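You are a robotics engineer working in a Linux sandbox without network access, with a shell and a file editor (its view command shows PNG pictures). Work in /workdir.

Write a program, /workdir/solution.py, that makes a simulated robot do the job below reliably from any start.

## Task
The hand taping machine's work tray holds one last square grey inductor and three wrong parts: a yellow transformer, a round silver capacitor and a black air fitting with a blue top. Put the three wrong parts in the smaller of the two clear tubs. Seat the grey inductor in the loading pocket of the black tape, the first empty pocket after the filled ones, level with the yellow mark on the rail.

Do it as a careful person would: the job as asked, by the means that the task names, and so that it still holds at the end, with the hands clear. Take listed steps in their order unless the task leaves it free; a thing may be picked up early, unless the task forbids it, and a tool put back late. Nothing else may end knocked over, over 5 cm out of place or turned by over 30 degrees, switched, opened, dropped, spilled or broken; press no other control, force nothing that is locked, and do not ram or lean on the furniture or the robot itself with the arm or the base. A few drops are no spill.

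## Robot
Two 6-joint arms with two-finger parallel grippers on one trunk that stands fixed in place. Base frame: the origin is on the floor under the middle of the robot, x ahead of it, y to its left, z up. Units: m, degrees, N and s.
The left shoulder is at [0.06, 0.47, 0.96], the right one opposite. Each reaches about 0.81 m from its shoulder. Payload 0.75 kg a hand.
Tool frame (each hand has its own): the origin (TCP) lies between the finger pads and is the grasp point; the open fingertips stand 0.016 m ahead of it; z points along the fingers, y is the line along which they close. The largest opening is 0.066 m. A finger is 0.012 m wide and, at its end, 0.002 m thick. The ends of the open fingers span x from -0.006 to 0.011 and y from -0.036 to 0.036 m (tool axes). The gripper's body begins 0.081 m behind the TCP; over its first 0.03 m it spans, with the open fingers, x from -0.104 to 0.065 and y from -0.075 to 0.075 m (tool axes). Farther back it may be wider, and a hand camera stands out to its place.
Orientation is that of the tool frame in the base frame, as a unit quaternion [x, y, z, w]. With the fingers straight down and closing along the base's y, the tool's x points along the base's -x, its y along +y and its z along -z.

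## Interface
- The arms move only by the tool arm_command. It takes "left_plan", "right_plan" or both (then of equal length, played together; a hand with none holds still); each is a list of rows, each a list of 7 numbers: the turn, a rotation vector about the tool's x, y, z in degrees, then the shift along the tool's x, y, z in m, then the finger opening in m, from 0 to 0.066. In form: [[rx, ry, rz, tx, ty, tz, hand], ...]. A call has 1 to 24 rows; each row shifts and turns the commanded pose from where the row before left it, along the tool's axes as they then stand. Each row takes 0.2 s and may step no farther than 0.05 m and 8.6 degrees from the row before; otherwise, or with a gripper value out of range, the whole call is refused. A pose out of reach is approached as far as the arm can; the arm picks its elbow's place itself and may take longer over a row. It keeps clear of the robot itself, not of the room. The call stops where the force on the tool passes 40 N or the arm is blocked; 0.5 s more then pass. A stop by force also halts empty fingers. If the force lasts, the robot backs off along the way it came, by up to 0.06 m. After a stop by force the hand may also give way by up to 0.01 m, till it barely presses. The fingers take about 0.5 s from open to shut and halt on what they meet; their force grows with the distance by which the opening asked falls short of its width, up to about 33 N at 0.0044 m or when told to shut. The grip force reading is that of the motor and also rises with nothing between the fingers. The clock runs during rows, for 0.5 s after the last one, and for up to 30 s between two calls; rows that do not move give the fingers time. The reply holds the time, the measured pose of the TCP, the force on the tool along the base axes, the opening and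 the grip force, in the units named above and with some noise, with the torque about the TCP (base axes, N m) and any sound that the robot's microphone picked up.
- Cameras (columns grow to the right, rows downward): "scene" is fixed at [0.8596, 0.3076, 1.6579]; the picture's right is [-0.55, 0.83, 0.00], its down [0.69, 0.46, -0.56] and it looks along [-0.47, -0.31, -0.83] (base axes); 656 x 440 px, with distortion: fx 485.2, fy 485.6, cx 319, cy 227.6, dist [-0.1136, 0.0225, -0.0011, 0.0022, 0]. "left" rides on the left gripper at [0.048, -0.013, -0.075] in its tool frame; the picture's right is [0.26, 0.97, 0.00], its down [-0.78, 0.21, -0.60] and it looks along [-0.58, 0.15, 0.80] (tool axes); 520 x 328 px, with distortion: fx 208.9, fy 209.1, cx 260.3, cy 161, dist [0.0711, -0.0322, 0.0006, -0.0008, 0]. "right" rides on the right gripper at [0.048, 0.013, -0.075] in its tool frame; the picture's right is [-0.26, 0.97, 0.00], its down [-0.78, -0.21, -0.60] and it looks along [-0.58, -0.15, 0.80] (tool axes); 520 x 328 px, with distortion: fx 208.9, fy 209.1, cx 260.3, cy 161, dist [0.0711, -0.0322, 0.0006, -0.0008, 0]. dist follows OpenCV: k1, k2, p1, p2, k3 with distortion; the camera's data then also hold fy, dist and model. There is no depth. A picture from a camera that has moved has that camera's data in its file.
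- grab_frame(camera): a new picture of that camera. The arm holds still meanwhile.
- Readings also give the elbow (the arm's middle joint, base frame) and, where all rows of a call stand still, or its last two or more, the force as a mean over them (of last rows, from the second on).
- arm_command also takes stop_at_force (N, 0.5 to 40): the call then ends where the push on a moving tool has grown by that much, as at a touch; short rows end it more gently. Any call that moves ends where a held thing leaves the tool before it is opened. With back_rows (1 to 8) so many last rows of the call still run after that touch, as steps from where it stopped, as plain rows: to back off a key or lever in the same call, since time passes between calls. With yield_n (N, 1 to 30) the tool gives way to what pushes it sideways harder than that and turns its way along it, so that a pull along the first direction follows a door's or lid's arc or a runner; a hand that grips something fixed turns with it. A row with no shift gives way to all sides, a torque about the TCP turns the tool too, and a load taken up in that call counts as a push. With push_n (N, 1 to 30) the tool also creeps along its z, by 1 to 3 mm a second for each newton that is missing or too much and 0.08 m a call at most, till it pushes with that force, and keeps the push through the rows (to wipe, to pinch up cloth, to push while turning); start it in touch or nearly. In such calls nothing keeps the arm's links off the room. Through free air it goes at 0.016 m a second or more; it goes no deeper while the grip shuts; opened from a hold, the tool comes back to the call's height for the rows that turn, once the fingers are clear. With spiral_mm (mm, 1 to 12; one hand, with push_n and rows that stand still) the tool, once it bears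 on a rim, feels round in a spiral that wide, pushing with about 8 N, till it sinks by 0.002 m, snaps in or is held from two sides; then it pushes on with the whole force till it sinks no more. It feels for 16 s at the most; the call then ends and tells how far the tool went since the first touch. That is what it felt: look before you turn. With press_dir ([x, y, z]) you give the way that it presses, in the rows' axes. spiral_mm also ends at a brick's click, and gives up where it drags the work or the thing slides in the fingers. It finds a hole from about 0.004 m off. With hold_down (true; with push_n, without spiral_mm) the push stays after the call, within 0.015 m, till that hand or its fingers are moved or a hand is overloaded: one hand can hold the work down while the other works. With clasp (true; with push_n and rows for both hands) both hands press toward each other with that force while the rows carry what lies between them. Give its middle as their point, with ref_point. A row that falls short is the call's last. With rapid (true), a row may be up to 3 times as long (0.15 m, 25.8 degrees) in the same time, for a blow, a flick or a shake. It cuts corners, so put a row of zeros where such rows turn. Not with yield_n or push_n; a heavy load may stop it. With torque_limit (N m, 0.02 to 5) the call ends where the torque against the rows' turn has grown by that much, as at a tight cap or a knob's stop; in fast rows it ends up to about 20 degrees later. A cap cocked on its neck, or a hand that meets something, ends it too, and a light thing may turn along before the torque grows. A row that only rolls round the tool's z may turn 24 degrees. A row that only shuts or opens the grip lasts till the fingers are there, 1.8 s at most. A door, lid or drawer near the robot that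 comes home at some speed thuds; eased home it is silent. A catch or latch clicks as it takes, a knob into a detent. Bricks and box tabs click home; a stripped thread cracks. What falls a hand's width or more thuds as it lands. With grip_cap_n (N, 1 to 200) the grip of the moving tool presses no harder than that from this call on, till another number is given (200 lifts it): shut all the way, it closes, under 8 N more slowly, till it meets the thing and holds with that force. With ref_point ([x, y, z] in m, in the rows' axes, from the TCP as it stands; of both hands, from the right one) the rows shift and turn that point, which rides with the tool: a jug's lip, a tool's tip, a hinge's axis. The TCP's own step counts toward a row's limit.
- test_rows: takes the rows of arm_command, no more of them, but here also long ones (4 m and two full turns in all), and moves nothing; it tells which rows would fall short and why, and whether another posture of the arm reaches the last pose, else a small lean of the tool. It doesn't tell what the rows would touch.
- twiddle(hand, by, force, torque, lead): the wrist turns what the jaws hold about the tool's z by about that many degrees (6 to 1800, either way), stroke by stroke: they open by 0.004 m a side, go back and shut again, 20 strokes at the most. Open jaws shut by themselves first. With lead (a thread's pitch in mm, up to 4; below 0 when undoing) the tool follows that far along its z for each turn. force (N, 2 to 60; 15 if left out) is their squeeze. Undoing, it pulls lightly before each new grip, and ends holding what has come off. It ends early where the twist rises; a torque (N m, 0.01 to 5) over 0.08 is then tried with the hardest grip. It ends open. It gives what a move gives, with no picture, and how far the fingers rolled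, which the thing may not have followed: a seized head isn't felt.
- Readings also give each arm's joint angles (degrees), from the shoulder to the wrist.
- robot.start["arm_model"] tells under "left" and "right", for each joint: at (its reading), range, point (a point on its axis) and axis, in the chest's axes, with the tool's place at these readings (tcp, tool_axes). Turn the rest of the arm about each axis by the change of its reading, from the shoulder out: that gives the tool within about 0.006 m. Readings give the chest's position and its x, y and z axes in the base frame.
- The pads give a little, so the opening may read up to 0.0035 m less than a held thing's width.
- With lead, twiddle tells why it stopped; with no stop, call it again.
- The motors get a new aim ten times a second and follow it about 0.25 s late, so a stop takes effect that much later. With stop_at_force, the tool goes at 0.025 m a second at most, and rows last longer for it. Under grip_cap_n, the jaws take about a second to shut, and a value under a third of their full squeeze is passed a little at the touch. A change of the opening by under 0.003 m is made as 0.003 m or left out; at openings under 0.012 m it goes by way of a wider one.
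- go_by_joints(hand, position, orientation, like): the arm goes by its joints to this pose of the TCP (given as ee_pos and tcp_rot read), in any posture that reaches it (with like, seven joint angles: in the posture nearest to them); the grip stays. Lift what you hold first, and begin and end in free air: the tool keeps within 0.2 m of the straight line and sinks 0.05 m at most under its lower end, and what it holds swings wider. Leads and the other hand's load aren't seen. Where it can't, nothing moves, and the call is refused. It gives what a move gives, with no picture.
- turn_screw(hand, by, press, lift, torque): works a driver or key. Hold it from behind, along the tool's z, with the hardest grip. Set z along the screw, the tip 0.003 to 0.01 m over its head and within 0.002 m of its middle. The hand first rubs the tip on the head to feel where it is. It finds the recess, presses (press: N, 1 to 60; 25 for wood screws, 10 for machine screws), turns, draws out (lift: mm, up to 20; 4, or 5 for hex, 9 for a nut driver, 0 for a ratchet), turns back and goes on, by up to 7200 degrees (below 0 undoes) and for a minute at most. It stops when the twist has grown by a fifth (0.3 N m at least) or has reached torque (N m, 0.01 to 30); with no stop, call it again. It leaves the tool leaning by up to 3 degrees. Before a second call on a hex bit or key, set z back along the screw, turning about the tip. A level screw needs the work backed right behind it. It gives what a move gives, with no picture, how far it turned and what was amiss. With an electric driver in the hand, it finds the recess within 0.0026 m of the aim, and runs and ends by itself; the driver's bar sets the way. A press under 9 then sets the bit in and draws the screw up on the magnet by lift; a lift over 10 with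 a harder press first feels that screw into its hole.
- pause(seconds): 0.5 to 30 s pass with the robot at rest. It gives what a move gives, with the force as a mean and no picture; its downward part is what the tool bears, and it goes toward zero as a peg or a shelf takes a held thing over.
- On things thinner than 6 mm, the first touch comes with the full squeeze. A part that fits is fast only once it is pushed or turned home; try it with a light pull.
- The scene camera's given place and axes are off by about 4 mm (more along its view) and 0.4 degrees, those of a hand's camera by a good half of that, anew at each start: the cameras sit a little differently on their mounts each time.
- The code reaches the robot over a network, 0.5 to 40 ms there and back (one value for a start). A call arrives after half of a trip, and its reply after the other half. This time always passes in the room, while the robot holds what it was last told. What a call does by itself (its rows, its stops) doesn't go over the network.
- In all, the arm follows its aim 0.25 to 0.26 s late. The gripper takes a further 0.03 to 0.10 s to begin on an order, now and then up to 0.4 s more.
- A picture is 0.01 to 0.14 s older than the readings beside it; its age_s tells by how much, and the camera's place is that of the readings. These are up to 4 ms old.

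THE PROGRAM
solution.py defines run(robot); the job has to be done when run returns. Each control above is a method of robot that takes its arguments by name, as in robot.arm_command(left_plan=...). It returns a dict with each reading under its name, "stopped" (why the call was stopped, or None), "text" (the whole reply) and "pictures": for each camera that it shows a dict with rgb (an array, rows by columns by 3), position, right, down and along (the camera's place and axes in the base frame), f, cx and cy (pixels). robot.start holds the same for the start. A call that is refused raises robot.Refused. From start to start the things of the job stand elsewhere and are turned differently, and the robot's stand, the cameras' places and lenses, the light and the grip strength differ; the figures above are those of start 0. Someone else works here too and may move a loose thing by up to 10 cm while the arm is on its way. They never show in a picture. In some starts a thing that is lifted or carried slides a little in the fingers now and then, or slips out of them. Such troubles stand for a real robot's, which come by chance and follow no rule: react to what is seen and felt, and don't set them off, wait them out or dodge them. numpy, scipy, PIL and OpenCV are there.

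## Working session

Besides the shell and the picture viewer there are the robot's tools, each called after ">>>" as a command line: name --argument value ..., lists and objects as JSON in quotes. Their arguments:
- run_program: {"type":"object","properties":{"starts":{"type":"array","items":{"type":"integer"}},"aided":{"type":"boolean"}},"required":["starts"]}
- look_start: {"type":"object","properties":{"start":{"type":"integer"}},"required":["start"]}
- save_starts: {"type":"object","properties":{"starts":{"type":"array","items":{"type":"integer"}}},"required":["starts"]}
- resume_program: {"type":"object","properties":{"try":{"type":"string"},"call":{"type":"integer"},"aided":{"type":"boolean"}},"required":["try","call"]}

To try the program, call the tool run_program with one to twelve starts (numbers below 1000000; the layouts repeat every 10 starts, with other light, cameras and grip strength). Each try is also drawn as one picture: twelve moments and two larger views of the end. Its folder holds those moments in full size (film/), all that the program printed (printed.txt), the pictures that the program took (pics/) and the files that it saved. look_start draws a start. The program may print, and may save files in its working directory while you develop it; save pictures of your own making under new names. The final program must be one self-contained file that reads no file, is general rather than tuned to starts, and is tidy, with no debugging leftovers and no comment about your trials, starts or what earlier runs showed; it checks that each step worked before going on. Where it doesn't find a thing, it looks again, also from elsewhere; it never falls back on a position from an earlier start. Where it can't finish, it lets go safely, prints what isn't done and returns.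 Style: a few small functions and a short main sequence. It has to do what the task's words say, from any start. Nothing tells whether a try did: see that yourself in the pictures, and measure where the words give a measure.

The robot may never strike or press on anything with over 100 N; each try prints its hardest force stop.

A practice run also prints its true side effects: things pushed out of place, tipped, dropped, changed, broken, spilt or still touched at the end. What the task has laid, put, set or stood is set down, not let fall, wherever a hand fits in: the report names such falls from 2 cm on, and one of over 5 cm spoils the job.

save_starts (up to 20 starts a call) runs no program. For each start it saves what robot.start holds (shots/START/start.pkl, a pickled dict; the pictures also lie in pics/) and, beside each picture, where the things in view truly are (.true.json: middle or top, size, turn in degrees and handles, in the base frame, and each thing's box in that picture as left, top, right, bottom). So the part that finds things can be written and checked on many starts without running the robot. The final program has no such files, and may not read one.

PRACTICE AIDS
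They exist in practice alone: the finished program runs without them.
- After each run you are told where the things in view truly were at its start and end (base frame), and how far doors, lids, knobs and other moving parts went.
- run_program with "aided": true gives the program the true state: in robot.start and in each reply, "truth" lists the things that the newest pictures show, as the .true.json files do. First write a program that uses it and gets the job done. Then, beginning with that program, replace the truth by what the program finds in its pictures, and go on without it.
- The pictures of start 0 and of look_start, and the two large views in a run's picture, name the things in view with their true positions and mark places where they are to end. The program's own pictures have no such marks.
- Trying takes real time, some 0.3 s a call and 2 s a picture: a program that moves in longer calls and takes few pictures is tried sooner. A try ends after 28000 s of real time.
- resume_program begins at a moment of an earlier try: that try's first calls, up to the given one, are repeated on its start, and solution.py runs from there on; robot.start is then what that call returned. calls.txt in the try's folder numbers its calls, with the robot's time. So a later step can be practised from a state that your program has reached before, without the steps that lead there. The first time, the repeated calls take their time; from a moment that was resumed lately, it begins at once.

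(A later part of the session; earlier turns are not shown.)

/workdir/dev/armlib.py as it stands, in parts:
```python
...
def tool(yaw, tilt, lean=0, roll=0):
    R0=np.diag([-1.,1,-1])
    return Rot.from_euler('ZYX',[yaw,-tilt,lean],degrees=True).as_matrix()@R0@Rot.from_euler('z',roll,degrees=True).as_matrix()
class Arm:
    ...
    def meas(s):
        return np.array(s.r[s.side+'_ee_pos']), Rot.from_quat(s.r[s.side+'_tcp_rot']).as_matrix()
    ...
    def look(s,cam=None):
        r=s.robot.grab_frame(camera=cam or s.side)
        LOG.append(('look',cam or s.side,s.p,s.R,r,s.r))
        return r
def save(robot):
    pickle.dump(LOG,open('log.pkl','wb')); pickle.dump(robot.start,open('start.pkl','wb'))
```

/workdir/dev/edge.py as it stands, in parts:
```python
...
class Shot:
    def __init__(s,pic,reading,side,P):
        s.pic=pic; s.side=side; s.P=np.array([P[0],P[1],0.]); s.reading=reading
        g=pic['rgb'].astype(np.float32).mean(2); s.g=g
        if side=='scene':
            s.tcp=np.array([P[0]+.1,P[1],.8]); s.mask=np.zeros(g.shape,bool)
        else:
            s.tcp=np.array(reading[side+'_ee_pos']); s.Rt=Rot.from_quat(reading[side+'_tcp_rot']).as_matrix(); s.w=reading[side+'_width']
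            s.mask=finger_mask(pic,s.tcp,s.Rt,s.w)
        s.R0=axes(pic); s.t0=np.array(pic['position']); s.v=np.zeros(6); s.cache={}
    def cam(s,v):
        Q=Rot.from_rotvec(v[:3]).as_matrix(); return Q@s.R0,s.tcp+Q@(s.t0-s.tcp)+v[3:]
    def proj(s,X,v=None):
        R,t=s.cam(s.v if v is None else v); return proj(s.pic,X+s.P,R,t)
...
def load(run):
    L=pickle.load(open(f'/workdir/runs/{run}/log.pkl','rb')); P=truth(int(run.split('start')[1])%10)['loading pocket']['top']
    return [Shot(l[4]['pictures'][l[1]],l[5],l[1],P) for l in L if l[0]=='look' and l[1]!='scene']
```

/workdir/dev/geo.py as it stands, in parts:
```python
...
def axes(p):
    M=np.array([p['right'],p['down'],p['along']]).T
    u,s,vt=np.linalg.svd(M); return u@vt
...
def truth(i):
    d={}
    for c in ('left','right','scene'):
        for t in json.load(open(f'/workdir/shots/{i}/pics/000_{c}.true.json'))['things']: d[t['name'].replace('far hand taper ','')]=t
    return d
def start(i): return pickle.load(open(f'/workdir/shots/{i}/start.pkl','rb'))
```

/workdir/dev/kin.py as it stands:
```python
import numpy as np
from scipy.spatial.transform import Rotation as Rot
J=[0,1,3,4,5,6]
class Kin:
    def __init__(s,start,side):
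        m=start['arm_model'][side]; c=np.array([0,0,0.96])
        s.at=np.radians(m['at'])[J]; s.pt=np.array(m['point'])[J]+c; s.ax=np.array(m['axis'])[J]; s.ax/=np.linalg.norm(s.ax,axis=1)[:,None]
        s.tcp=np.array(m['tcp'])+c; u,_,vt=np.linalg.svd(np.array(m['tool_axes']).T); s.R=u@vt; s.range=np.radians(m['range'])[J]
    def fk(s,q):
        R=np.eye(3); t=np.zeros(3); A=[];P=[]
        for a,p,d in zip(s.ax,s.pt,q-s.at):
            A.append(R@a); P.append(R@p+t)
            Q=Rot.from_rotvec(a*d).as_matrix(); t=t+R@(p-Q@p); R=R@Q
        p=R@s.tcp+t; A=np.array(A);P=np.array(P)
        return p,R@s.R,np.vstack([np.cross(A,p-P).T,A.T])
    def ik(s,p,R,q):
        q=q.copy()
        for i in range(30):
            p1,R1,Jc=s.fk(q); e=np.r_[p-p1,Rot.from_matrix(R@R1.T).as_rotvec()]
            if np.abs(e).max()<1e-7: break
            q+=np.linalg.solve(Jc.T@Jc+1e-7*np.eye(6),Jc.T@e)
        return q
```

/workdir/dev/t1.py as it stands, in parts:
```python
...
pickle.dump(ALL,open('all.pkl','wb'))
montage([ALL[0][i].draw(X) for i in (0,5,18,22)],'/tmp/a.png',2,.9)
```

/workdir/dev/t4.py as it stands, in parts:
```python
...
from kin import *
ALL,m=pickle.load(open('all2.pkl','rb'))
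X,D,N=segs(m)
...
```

```bash
cd /workdir/dev; cat > t6.py <<'EOF'
from edge import *
ALL,m=pickle.load(open('all2.pkl','rb'))
rows=[]
for name,zs in (('reject tub',(.797,.800,.856)),('inductor feed tub',(.797,.800,.841))):
    ims=[]
    for z in zs:
        res=.0004; A,B=np.meshgrid(np.arange(-.115,.115,res),np.arange(-.08,.08,res)); acc=np.zeros(A.shape); cnt=np.zeros(A.shape)+1e-3
        for o,S in ALL.items():
            T=truth(o)[name]; c,sn=np.cos(np.radians(T['yaw'])),np.sin(np.radians(T['yaw']))
            X=np.stack([T['centre'][0]+A*c-B*sn,T['centre'][1]+A*sn+B*c,np.full_like(A,z)],-1)
            for s in S:
                if s.vis.sum()<100 or (np.abs(s.e)<1).sum()<.6*s.vis.sum(): continue
                R,t=s.cam(s.v); cc=(X-t)@R
                uv=proj(s.pic,X,R,t).astype(np.float32); ok=(cc[...,2]>.05)&(np.hypot(cc[...,0],cc[...,1])<1.4*cc[...,2])
                b=cv2.GaussianBlur(s.g,(0,0),.7); g=np.tanh(np.hypot(*np.gradient(b))/4).astype(np.float32)
                val=cv2.remap(g,uv[...,0],uv[...,1],cv2.INTER_LINEAR); w=cv2.remap((~s.mask).astype(np.float32),uv[...,0],uv[...,1],cv2.INTER_LINEAR)*ok
                acc+=val*w; cnt+=w
        im=acc/cnt; im=np.clip((im-np.percentile(im,1))/(np.percentile(im,99.7)-np.percentile(im,1)),0,1); im=cv2.cvtColor((im*255).astype(np.uint8),cv2.COLOR_GRAY2BGR)
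        for a in np.arange(-.1,.11,.02):
            x=int(round((a+.115)/res)); cv2.line(im,(x,190),(x,210),(0,200,0),1); cv2.putText(im,'%d'%round(a*1000),(x-8,185),0,0.35,(0,0,255))
        for b in np.arange(-.06,.07,.01):
            y=int(round((b+.08)/res)); cv2.line(im,(277,y),(297,y),(0,200,0),1); cv2.putText(im,'%d'%round(b*1000),(300,y+3),0,0.35,(0,0,255))
        ims.append(im)
    rows.append(np.hstack(ims))
cv2.imwrite('/tmp/a.png',np.vstack(rows))
EOF
python3 t6.py
```

```text
(no output)
```

View /tmp/a.png

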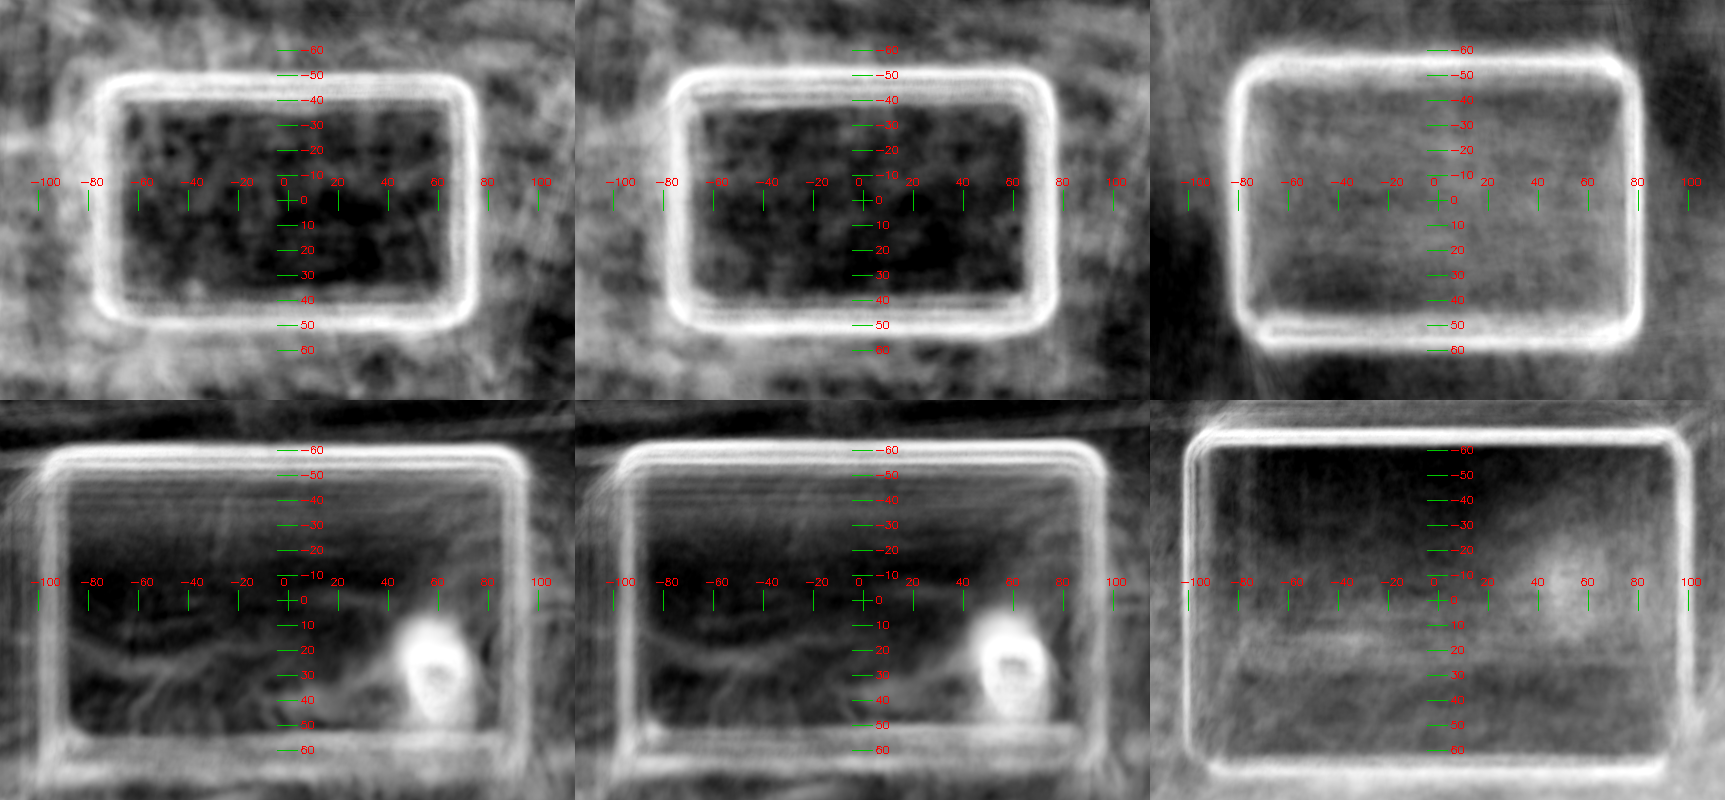

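```bash
cd /workdir/dev; cat > t7.py <<'EOF'
from edge import *
ALL,m=pickle.load(open('all2.pkl','rb'))
rows=[]
def crop(pic,A,R,t,half=.024):
    d=(A-t); dist=np.linalg.norm(d); d/=dist; r=np.cross(d,[0,0,1]); r/=np.linalg.norm(r); u=np.cross(d,r)
    a,b=np.meshgrid(np.linspace(-half,half,92),np.linspace(-half,half,92)); uv=proj(pic,A+a[...,None]*r+b[...,None]*u,R,t).astype(np.float32)
    return cv2.remap(pic['rgb'],uv[...,0],uv[...,1],cv2.INTER_CUBIC)[...,::-1]
for name in ('capacitor','inductor','transformer','air fitting'):
    ims=[]
    for o,S in ALL.items():
        A=np.array(truth(o)[name]['centre']); c=[]
        for s in S:
            R,t=s.cam(s.v); u=proj(s.pic,A,R,t)
            if 15<u[0]<505 and 15<u[1]<313 and ((A-t)@R)[2]>.05 and not s.mask[int(u[1]),int(u[0])]: c.append((np.linalg.norm(A-t),crop(s.pic,A,R,t)))
        c.sort(key=lambda x:x[0]); idx=np.linspace(0,len(c)-1,8).round().astype(int) if len(c)>8 else range(len(c))
        c=[c[i][1] for i in idx]; ims+=c+[np.zeros((92,92,3),np.uint8)]*(8-len(c))
    for i in range(20):
        p=start(i)['pictures']['scene']; ims.append(crop(p,np.array(truth(i)[name]['centre']),axes(p),p['position']))
    rows+=[np.hstack(ims[i:i+20]) for i in (0,20,40)]
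cv2.imwrite('/tmp/a.png',np.vstack(rows))
EOF
python3 t7.py
```

```text
(no output)
```

View /tmp/a.png

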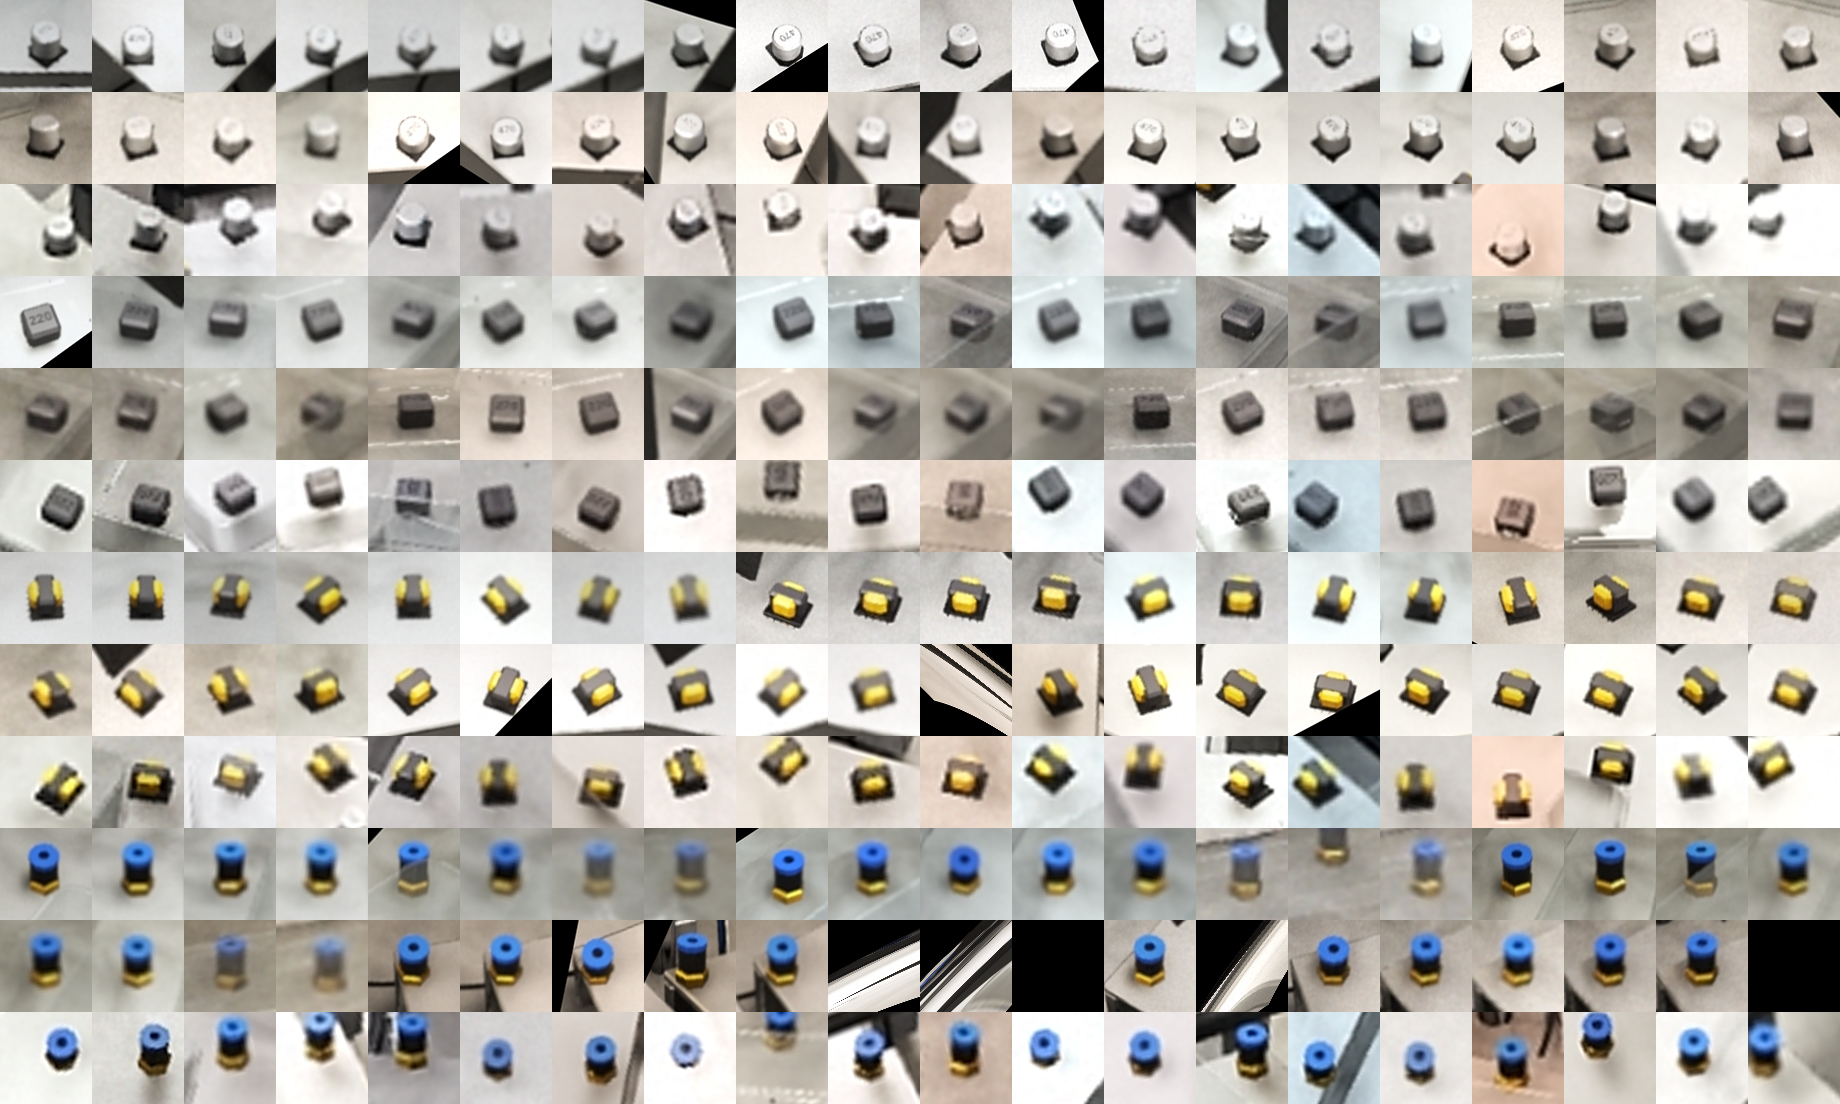

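```bash
cd /workdir; cat > solution.py <<'EOF'
import sys; sys.path.insert(0,'/workdir/dev')
from armlib import *
from kin import *
np.set_printoptions(linewidth=200,suppress=True)
UP=np.radians([.15,.55,.5,.1,.25,.35]); DN=np.radians([-.15,-1.5,-.5,-.3,-.35,-.25])
class JArm(Arm):
    def __init__(s,robot,side):
        super().__init__(robot,side); s.k=Kin(robot.start,side); s.lead=np.zeros(6); s.dir=np.zeros(6)
    def q(s):
        p,R=s.meas(); return s.k.ik(p,R,np.radians(s.r[s.side+'_joint angles'])[J])
    def send(s,qs,hold=0):
        rows=[]
        for q in qs:
            p,R,_=s.k.fk(q); rows.append([*np.degrees(Rot.from_matrix(s.R.T@R).as_rotvec()),*(s.R.T@(p-s.p)),s.w]); s.p,s.R=p,R
        rows+=[[0]*6+[s.w]]*hold
        for i in range(0,len(rows),24): s.r=s.robot.arm_command(**{s.side+'_plan':[[float(v) for v in r] for r in rows[i:i+24]]})
        s.qc=qs[-1]
    def move(s,p,R,step=.02,tries=3):
        p=np.array(p); p0,R0=s.meas(); q=s.q(); rv=Rot.from_matrix(R0.T@R).as_rotvec()
        n=int(max(1,np.ceil(np.linalg.norm(p-p0)/step),np.ceil(np.degrees(np.linalg.norm(rv))/4))); qs=[]
        lead=s.k.ik(s.p,s.R,q)-q; ref=q.copy()
        for f in np.arange(1,n+1)/n:
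            q=s.k.ik(p0+f*(p-p0),R0@Rot.from_rotvec(rv*f).as_matrix(),q); d=q-ref; mv=np.abs(d)>.0015
            new=np.where(mv,np.sign(d),s.dir); lead=np.where(new!=s.dir,np.where(new>0,UP,DN),lead); s.dir=new; ref=np.where(mv,q,ref)
            qs.append(q+lead)
        s.send(qs,1); out=[]
        for t in range(tries+1):
            e=q-s.q(); out.append(((s.meas()[0]-p)*1000).round(1).tolist())
            if t==tries or np.linalg.norm(s.meas()[0]-p)<.0007: break
            mv=np.abs(e)>.0012; rev=mv&(np.sign(e)!=s.dir); s.dir=np.where(mv,np.sign(e),s.dir)
            s.send([np.where(rev,q+np.where(e>0,UP,DN),s.qc+e*mv)],1)
        print(s.side,p.round(3),out,np.degrees(s.qc-s.q()).round(2),s.dir)
def run(robot):
    L,Rr=JArm(robot,'left'),JArm(robot,'right')
    P=[np.array(t['top']) for t in robot.start['truth'] if 'pocket' in t['name']][0]
    try:
        for arm,y,yaw in ((L,P[1]+0.1,0),(Rr,P[1]-0.2,30)):
            x=P[0]+0.15; T=tool(yaw,10)
            arm.move([x-.03,y,.98],T,tries=0)
            for w in (.066,.04,.018):
                arm.w=w; arm.send([arm.qc],3); arm.look()
            arm.w=.04
            arm.move([x,y,.93],T); arm.move([x,y,.90],T); arm.move([x+.003,y+.002,.89],T); arm.move([x,y+.002,.89],T)
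            a=arm.meas()[0]; arm.r=robot.pause(seconds=3); print('creep',(arm.meas()[0]-a)*1000)
            T=tool(yaw,35); arm.move([x+.05,y,.95],T); arm.move([x+.06,y,.91],T); arm.move([x+.062,y-.003,.90],T); arm.move([x+.062,y-.003,.903],T)
            a=arm.meas()[0]; arm.r=robot.pause(seconds=3); print('creep',(arm.meas()[0]-a)*1000)
            arm.move([.3,.3 if arm is L else -.3,1.03],tool(0,0),tries=0)
    finally:
        save(robot)
EOF
```

```text
(no output)
```

>>> run_program --starts '[2,7]' --aided true

```text
start 2: the program crashed; ended at 57 s after 48 calls; force stops 0; side effects: none; picture: runs/005_start2/film.png
truly, at the start (base frame, m): transformer middle [0.494, -0.148, 0.803], turned -127.0 degrees; far hand taper reject tub middle [0.611, -0.136, 0.826], turned 171.0 degrees; capacitor middle [0.462, -0.105, 0.804], turned 113.0 degrees; air fitting middle [0.555, 0.247, 0.807], turned -68.0 degrees; inductor middle [0.542, 0.051, 0.807], turned -84.0 degrees; far hand taper loading pocket top [0.39, 0.11, 0.802], turned -90.0 degrees; inductor feed tub middle [0.513, 0.11, 0.818], turned -86.0 degrees; far hand taper feed button middle [0.308, -0.06, 0.778], slid to -0.0 (shut 0.0, open 0.004)
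truly, at the end (base frame, m): transformer middle [0.494, -0.148, 0.803], turned -127.0 degrees; far hand taper reject tub middle [0.611, -0.136, 0.826], turned 171.0 degrees; capacitor middle [0.462, -0.105, 0.804], turned 113.0 degrees; air fitting middle [0.555, 0.247, 0.807], turned -68.0 degrees; inductor middle [0.542, 0.051, 0.807], turned -84.0 degrees; far hand taper loading pocket top [0.39, 0.11, 0.802], turned -90.0 degrees; inductor feed tub middle [0.513, 0.11, 0.818], turned -86.0 degrees; far hand taper sealing head middle [0.39, 0.61, 0.834], slid to -0.0 (shut 0.0, open 0.011)
truly, parts that move: far hand taper feed button slides from 0 (shut) to 4 (open) mm: -0 at the start, -0 to -0 on the way, -0 at the end; far hand taper heat dial turns from 0 (shut) to 210 (open) degrees: 140 at the start, 140 to 140 on the way, 140 at the end; far hand taper sealing head slides from 0 (shut) to 11 (open) mm: -0 at the start, -0 to -0 on the way, -0 at the end
[ 0.09 -1.75 -0.18 -0.37 -0.21  0.53] [ 1. -1. -1.  1.  1.  1.]
left [0.543 0.212 0.89 ] [[0.0, 0.4, -0.5]] [-0.03  0.65  0.23 -0.55 -0.05  0.17] [-1.  1.  1. -1. -1. -1.]
left [0.54  0.212 0.89 ] [[0.2, 0.4, -1.7], [0.4, -0.4, 0.2]] [ 0.21 -1.79  0.46 -0.65 -0.11  0.06] [ 1. -1.  1. -1. -1. -1.]
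creep [-0.5  0.   0.3]
left [0.59 0.21 0.95] [[-0.6, 0.5, -1.0], [-0.3, -0.2, -0.6]] [ 0.17 -1.71  0.18 -0.77 -0.17  0.16] [ 1. -1.  1. -1. -1.  1.]
left [0.6  0.21 0.91] [[1.4, -0.5, 0.4], [0.5, 1.1, -2.7], [-0.5, 1.7, -3.8], [-2.3, -1.1, -1.9]] [ 0.19 -1.99 -0.34 -0.76  0.02  0.43] [ 1. -1. -1.  1.  1. -1.]
left [0.602 0.207 0.9  ] [[-1.7, -0.9, -2.6], [1.6, -0.6, 1.9], [0.8, -0.1, -0.7], [-0.6, 0.1, -0.5]] [-0.06 -1.64 -0.36 -0.61 -0.03  0.35] [-1. -1. -1.  1.  1. -1.]
left [0.602 0.207 0.903] [[-0.6, -0.5, -2.3], [0.1, -0.6, 0.4], [-1.6, -1.6, 0.9], [0.1, -0.7, 0.8]] [-0.03 -1.75  0.49 -1.01 -0.1   0.51] [-1. -1.  1. -1. -1.  1.]
creep [-0.3  0.5  0.2]
left [0.3  0.3  1.03] [[-1.5, 1.9, 5.2]] [ 0.75 -0.42  0.13 -0.58  0.26  0.8 ] [ 1. -1.  1.  1.  1.  1.]
right [ 0.51 -0.09  0.98] [[-0.7, -0.5, -0.9]] [-0.04  0.41 -0.37 -0.26 -0.11 -0.39] [-1.  1. -1.  1.  1. -1.]
right [ 0.54 -0.09  0.93] [[-0.5, 1.5, 0.2], [2.1, 1.8, 13.2], [-0.1, -1.1, -11.4], [1.9, -0.3, 6.3]] [ 0.28 -3.42  1.96 -0.6  -1.07  0.09] [ 1. -1. -1. -1.  1. -1.]
Traceback (most recent call last):
  File "solution.py", line 43, in run
    arm.move([x,y,.93],T); arm.move([x,y,.90],T); arm.move([x+.003,y+.002,.89],T); arm.move([x,y+.002,.89],T)
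                           ~~~~~~~~^^^^^^^^^^^^^
  File "solution.py", line 31, in move
    s.send([np.where(rev,q+np.where(e>0,UP,DN),s.qc+e*mv)],1)
    ~~~~~~^^^^^^^^^^^^^^^^^^^^^^^^^^^^^^^^^^^^^^^^^^^^^^^^^^^
  File "solution.py", line 16, in send
    for i in range(0,len(rows),24): s.r=s.robot.arm_command(**{s.side+'_plan':[[float(v) for v in r] for r in rows[i:i+24]]})
                                        ~~~~~~~~~~~~~~~~~~~^^^^^^^^^^^^^^^^^^^^^^^^^^^^^^^^^^^^^^^^^^^^^^^^^^^^^^^^^^^^^^^^^^
Refused: row 1 steps farther than a row can; nothing moved

start 7: the program crashed; ended at 68 s after 55 calls; force stops 0; side effects: none; picture: runs/005_start7/film.png
truly, at the start (base frame, m): transformer middle [0.516, -0.004, 0.803], turned -81.0 degrees; far hand taper reject tub middle [0.606, -0.065, 0.826], turned -93.0 degrees; capacitor middle [0.467, -0.079, 0.804], turned -70.0 degrees; air fitting middle [0.576, 0.291, 0.807], turned 64.0 degrees; inductor middle [0.55, 0.102, 0.807], turned -84.0 degrees; far hand taper loading pocket top [0.39, 0.16, 0.802], turned -90.0 degrees; narrow carrier tape reel middle [0.459, -0.58, 0.828], turned 90.0 degrees; far hand taper supply spindle middle [0.467, -0.58, 0.83], turned to -0.1 degrees (shut 0.0, open 360.0); inductor feed tub middle [0.521, 0.16, 0.818], turned -86.0 degrees; far hand taper feed button middle [0.308, -0.01, 0.778], slid to -0.0 (shut 0.0, open 0.004)
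truly, at the end (base frame, m): transformer middle [0.516, -0.004, 0.803], turned -81.0 degrees; far hand taper reject tub middle [0.606, -0.065, 0.826], turned -93.0 degrees; capacitor middle [0.467, -0.079, 0.804], turned -70.0 degrees; air fitting middle [0.576, 0.291, 0.807], turned 64.0 degrees; inductor middle [0.55, 0.102, 0.807], turned -84.0 degrees; far hand taper loading pocket top [0.39, 0.16, 0.802], turned -90.0 degrees; far hand taper feed button middle [0.308, -0.01, 0.778], slid to -0.0 (shut 0.0, open 0.004); inductor feed tub middle [0.521, 0.16, 0.818], turned -86.0 degrees
truly, parts that move: far hand taper supply spindle turns from 0 (shut) to 360 (open) degrees: -0.1 at the start, -0.1 to -0.1 on the way, -0.1 at the end; far hand taper feed button slides from 0 (shut) to 4 (open) mm: -0 at the start, -0 to -0 on the way, -0 at the end; far hand taper sealing head slides from 0 (shut) to 11 (open) mm: -0 at the start, -0 to -0 on the way, -0 at the end
 1.1], [1.2, -0.2, 0.9], [0.8, 0.3, -1.0], [-1.5, 1.0, -3.1]] [ 0.1  -1.84  0.45 -0.63  0.4   0.42] [ 1. -1.  1. -1.  1.  1.]
left [0.54  0.262 0.89 ] [[-0.1, -0.5, -3.1], [-0.3, -0.2, 1.0], [0.9, -1.6, 1.2], [-0.8, -0.1, -0.6]] [-0.18  0.57  0.37 -0.61  0.24  0.22] [-1.  1.  1. -1.  1.  1.]
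creep [-0.9  0.8 -1.5]
left [0.59 0.26 0.95] [[0.6, -0.2, -3.6], [0.2, -0.8, -0.1], [-0.7, -0.2, -1.0], [-0.3, -0.7, -0.5]] [-0.16 -1.98  0.2  -0.56 -0.26 -0.01] [-1. -1.  1. -1. -1. -1.]
left [0.6  0.26 0.91] [[1.0, -0.1, 0.0], [0.2, 2.2, -4.5], [-0.5, -0.6, -2.4], [0.7, -1.5, 0.5]] [ 0.1  -2.21  0.07 -0.8  -0.16  0.76] [ 1. -1. -1. -1.  1.  1.]
left [0.602 0.257 0.9  ] [[-0.0, 0.2, -0.7], [-0.2, 0.2, -1.1], [-0.2, 0.7, -1.6], [-1.8, -1.2, -1.7]] [ 0.13 -1.52 -0.64 -0.54  0.18  0.1 ] [ 1. -1. -1.  1.  1. -1.]
left [0.602 0.257 0.903] [[-0.1, -1.3, -1.7], [-2.9, 1.5, -5.1], [0.5, -0.5, 1.0], [0.3, -0.9, 1.1]] [ 0.21 -1.8   0.56 -1.16 -0.25  0.69] [ 1. -1.  1. -1. -1.  1.]
creep [-0.5 -0.2  0.2]
left [0.3  0.3  1.03] [[-1.3, 1.4, 4.5]] [ 0.29 -0.69  0.31  0.03  0.26  0.25] [ 1. -1.  1.  1.  1.  1.]
right [ 0.51 -0.04  0.98] [[-46.7, -49.3, -34.1]] [   0.04 -722.54 1440.21    0.89 -720.24    0.19] [ 1. -1.  1. -1. -1.  1.]
right [ 0.54 -0.04  0.93] [[-39.6, -37.2, -27.7], [-41.0, -36.1, -17.7], [-39.0, -34.9, -8.5], [-39.6, -36.2, -8.6]] [   -0.41 -1442.13  2880.19     1.23 -1440.19    -0.05] [-1. -1.  1.  1. -1.  1.]
Traceback (most recent call last):
  File "solution.py", line 43, in run
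    arm.move([x,y,.93],T); arm.move([x,y,.90],T); arm.move([x+.003,y+.002,.89],T); arm.move([x,y+.002,.89],T)
                           ~~~~~~~~^^^^^^^^^^^^^
  File "solution.py", line 26, in move
    s.send(qs,1); out=[]
    ~~~~~~^^^^^^
  File "solution.py", line 16, in send
    for i in range(0,len(rows),24): s.r=s.robot.arm_command(**{s.side+'_plan':[[float(v) for v in r] for r in rows[i:i+24]]})
                                        ~~~~~~~~~~~~~~~~~~~^^^^^^^^^^^^^^^^^^^^^^^^^^^^^^^^^^^^^^^^^^^^^^^^^^^^^^^^^^^^^^^^^^
Refused: row 3 steps farther than a row can; nothing moved
```

```bash
cd /workdir; cat runs/005_start*/printed.txt
```

```text
left [0.51 0.21 0.98] [[0.4, 0.2, -1.6]] [ 0.    0.48 -0.68 -0.6  -0.07  0.04] [-1.  1. -1. -1. -1. -1.]
left [0.54 0.21 0.93] [[-1.1, -0.0, 0.2], [1.0, -0.9, 0.7], [2.4, 0.1, -0.8], [-2.3, -0.1, -2.5]] [ 0.16 -1.99  0.75 -0.33 -0.22  0.52] [ 1. -1.  1.  1.  1.  1.]
left [0.54 0.21 0.9 ] [[-1.8, -0.2, -1.7], [-0.9, 0.7, -1.6], [1.1, -0.3, -0.3], [-1.3, -1.7, -0.1]] [ 0.09 -1.75 -0.18 -0.37 -0.21  0.53] [ 1. -1. -1.  1.  1.  1.]
left [0.543 0.212 0.89 ] [[0.0, 0.4, -0.5]] [-0.03  0.65  0.23 -0.55 -0.05  0.17] [-1.  1.  1. -1. -1. -1.]
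left [0.54  0.212 0.89 ] [[0.2, 0.4, -1.7], [0.4, -0.4, 0.2]] [ 0.21 -1.79  0.46 -0.65 -0.11  0.06] [ 1. -1.  1. -1. -1. -1.]
creep [-0.5  0.   0.3]
left [0.59 0.21 0.95] [[-0.6, 0.5, -1.0], [-0.3, -0.2, -0.6]] [ 0.17 -1.71  0.18 -0.77 -0.17  0.16] [ 1. -1.  1. -1. -1.  1.]
left [0.6  0.21 0.91] [[1.4, -0.5, 0.4], [0.5, 1.1, -2.7], [-0.5, 1.7, -3.8], [-2.3, -1.1, -1.9]] [ 0.19 -1.99 -0.34 -0.76  0.02  0.43] [ 1. -1. -1.  1.  1. -1.]
left [0.602 0.207 0.9  ] [[-1.7, -0.9, -2.6], [1.6, -0.6, 1.9], [0.8, -0.1, -0.7], [-0.6, 0.1, -0.5]] [-0.06 -1.64 -0.36 -0.61 -0.03  0.35] [-1. -1. -1.  1.  1. -1.]
left [0.602 0.207 0.903] [[-0.6, -0.5, -2.3], [0.1, -0.6, 0.4], [-1.6, -1.6, 0.9], [0.1, -0.7, 0.8]] [-0.03 -1.75  0.49 -1.01 -0.1   0.51] [-1. -1.  1. -1. -1.  1.]
creep [-0.3  0.5  0.2]
left [0.3  0.3  1.03] [[-1.5, 1.9, 5.2]] [ 0.75 -0.42  0.13 -0.58  0.26  0.8 ] [ 1. -1.  1.  1.  1.  1.]
right [ 0.51 -0.09  0.98] [[-0.7, -0.5, -0.9]] [-0.04  0.41 -0.37 -0.26 -0.11 -0.39] [-1.  1. -1.  1.  1. -1.]
right [ 0.54 -0.09  0.93] [[-0.5, 1.5, 0.2], [2.1, 1.8, 13.2], [-0.1, -1.1, -11.4], [1.9, -0.3, 6.3]] [ 0.28 -3.42  1.96 -0.6  -1.07  0.09] [ 1. -1. -1. -1.  1. -1.]
Traceback (most recent call last):
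  File "solution.py", line 43, in run
    arm.move([x,y,.93],T); arm.move([x,y,.90],T); arm.move([x+.003,y+.002,.89],T); arm.move([x,y+.002,.89],T)
                           ~~~~~~~~^^^^^^^^^^^^^
  File "solution.py", line 31, in move
    s.send([np.where(rev,q+np.where(e>0,UP,DN),s.qc+e*mv)],1)
    ~~~~~~^^^^^^^^^^^^^^^^^^^^^^^^^^^^^^^^^^^^^^^^^^^^^^^^^^^
  File "solution.py", line 16, in send
    for i in range(0,len(rows),24): s.r=s.robot.arm_command(**{s.side+'_plan':[[float(v) for v in r] for r in rows[i:i+24]]})
                                        ~~~~~~~~~~~~~~~~~~~^^^^^^^^^^^^^^^^^^^^^^^^^^^^^^^^^^^^^^^^^^^^^^^^^^^^^^^^^^^^^^^^^^
Refused: row 1 steps farther than a row can; nothing moved
left [0.51 0.26 0.98] [[0.5, 0.2, 0.8]] [-0.04  0.36 -0.01 -0.47 -0.84  0.27] [-1.  1. -1. -1. -1. -1.]
left [0.54 0.26 0.93] [[-0.8, -0.4, -1.3], [0.6, -1.3, 0.6], [-0.4, -0.2, -2.7], [0.3, 0.8, -1.6]] [ 0.29 -1.94 -0.42 -0.81  0.18  0.41] [ 1. -1. -1. -1.  1.  1.]
left [0.54 0.26 0.9 ] [[-0.7, 0.9, -1.4], [-0.7, 0.9, -1.7], [1.0, 0.3, 1.1], [-1.3, -1.5, -3.0]] [ 0.23  0.43  0.14 -0.33  0.06  0.3 ] [ 1.  1.  1.  1. -1.  1.]
left [0.543 0.262 0.89 ] [[-0.2, -0.2, 1.1], [1.2, -0.2, 0.9], [0.8, 0.3, -1.0], [-1.5, 1.0, -3.1]] [ 0.1  -1.84  0.45 -0.63  0.4   0.42] [ 1. -1.  1. -1.  1.  1.]
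left [0.54  0.262 0.89 ] [[-0.1, -0.5, -3.1], [-0.3, -0.2, 1.0], [0.9, -1.6, 1.2], [-0.8, -0.1, -0.6]] [-0.18  0.57  0.37 -0.61  0.24  0.22] [-1.  1.  1. -1.  1.  1.]
creep [-0.9  0.8 -1.5]
left [0.59 0.26 0.95] [[0.6, -0.2, -3.6], [0.2, -0.8, -0.1], [-0.7, -0.2, -1.0], [-0.3, -0.7, -0.5]] [-0.16 -1.98  0.2  -0.56 -0.26 -0.01] [-1. -1.  1. -1. -1. -1.]
left [0.6  0.26 0.91] [[1.0, -0.1, 0.0], [0.2, 2.2, -4.5], [-0.5, -0.6, -2.4], [0.7, -1.5, 0.5]] [ 0.1  -2.21  0.07 -0.8  -0.16  0.76] [ 1. -1. -1. -1.  1.  1.]
left [0.602 0.257 0.9  ] [[-0.0, 0.2, -0.7], [-0.2, 0.2, -1.1], [-0.2, 0.7, -1.6], [-1.8, -1.2, -1.7]] [ 0.13 -1.52 -0.64 -0.54  0.18  0.1 ] [ 1. -1. -1.  1.  1. -1.]
left [0.602 0.257 0.903] [[-0.1, -1.3, -1.7], [-2.9, 1.5, -5.1], [0.5, -0.5, 1.0], [0.3, -0.9, 1.1]] [ 0.21 -1.8   0.56 -1.16 -0.25  0.69] [ 1. -1.  1. -1. -1.  1.]
creep [-0.5 -0.2  0.2]
left [0.3  0.3  1.03] [[-1.3, 1.4, 4.5]] [ 0.29 -0.69  0.31  0.03  0.26  0.25] [ 1. -1.  1.  1.  1.  1.]
right [ 0.51 -0.04  0.98] [[-46.7, -49.3, -34.1]] [   0.04 -722.54 1440.21    0.89 -720.24    0.19] [ 1. -1.  1. -1. -1.  1.]
right [ 0.54 -0.04  0.93] [[-39.6, -37.2, -27.7], [-41.0, -36.1, -17.7], [-39.0, -34.9, -8.5], [-39.6, -36.2, -8.6]] [   -0.41 -1442.13  2880.19     1.23 -1440.19    -0.05] [-1. -1.  1.  1. -1.  1.]
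Traceback (most recent call last):
  File "solution.py", line 43, in run
    arm.move([x,y,.93],T); arm.move([x,y,.90],T); arm.move([x+.003,y+.002,.89],T); arm.move([x,y+.002,.89],T)
                           ~~~~~~~~^^^^^^^^^^^^^
  File "solution.py", line 26, in move
    s.send(qs,1); out=[]
    ~~~~~~^^^^^^
  File "solution.py", line 16, in send
    for i in range(0,len(rows),24): s.r=s.robot.arm_command(**{s.side+'_plan':[[float(v) for v in r] for r in rows[i:i+24]]})
                                        ~~~~~~~~~~~~~~~~~~~^^^^^^^^^^^^^^^^^^^^^^^^^^^^^^^^^^^^^^^^^^^^^^^^^^^^^^^^^^^^^^^^^^
Refused: row 3 steps farther than a row can; nothing moved
```

```bash
cd /workdir/dev; cat > t8.py <<'EOF'
from geo import *
ims=[]
for run in ('005_start2','005_start7'):
    L=pickle.load(open(f'../runs/{run}/log.pkl','rb'))
    for l in [l for l in L if l[0]=='look'][:3]:
        pic=l[4]['pictures'][l[1]]; r=l[5]; side=l[1]; w=r[side+'_width']
        p=np.array(r[side+'_ee_pos']); R=Rot.from_quat(r[side+'_tcp_rot']).as_matrix()
        im=cv2.resize((255*(pic['rgb'][70:230,140:380,::-1]/255.)**.6).astype(np.uint8),None,fx=2.6,fy=2.6,interpolation=cv2.INTER_CUBIC)
        for s in(-1,1):
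            for x in(-.006,0,.006,.011):
                for z in (.016,0,-.016):
                    u=(proj(pic,np.array([x,s*w/2,z])@R.T+p)-[140,70]+.5)*2.6-.5; cv2.circle(im,tuple(u.round().astype(int).tolist()),2,(0,0,255) if z>.01 else (0,255,0),-1)
        cv2.putText(im,f'{w}',(5,15),0,.5,(255,0,0)); ims.append(im)
cv2.imwrite('/tmp/a.png',np.vstack([np.hstack(ims[:3]),np.hstack(ims[3:])]))
EOF
python3 t8.py
```

```text
(no output)
```

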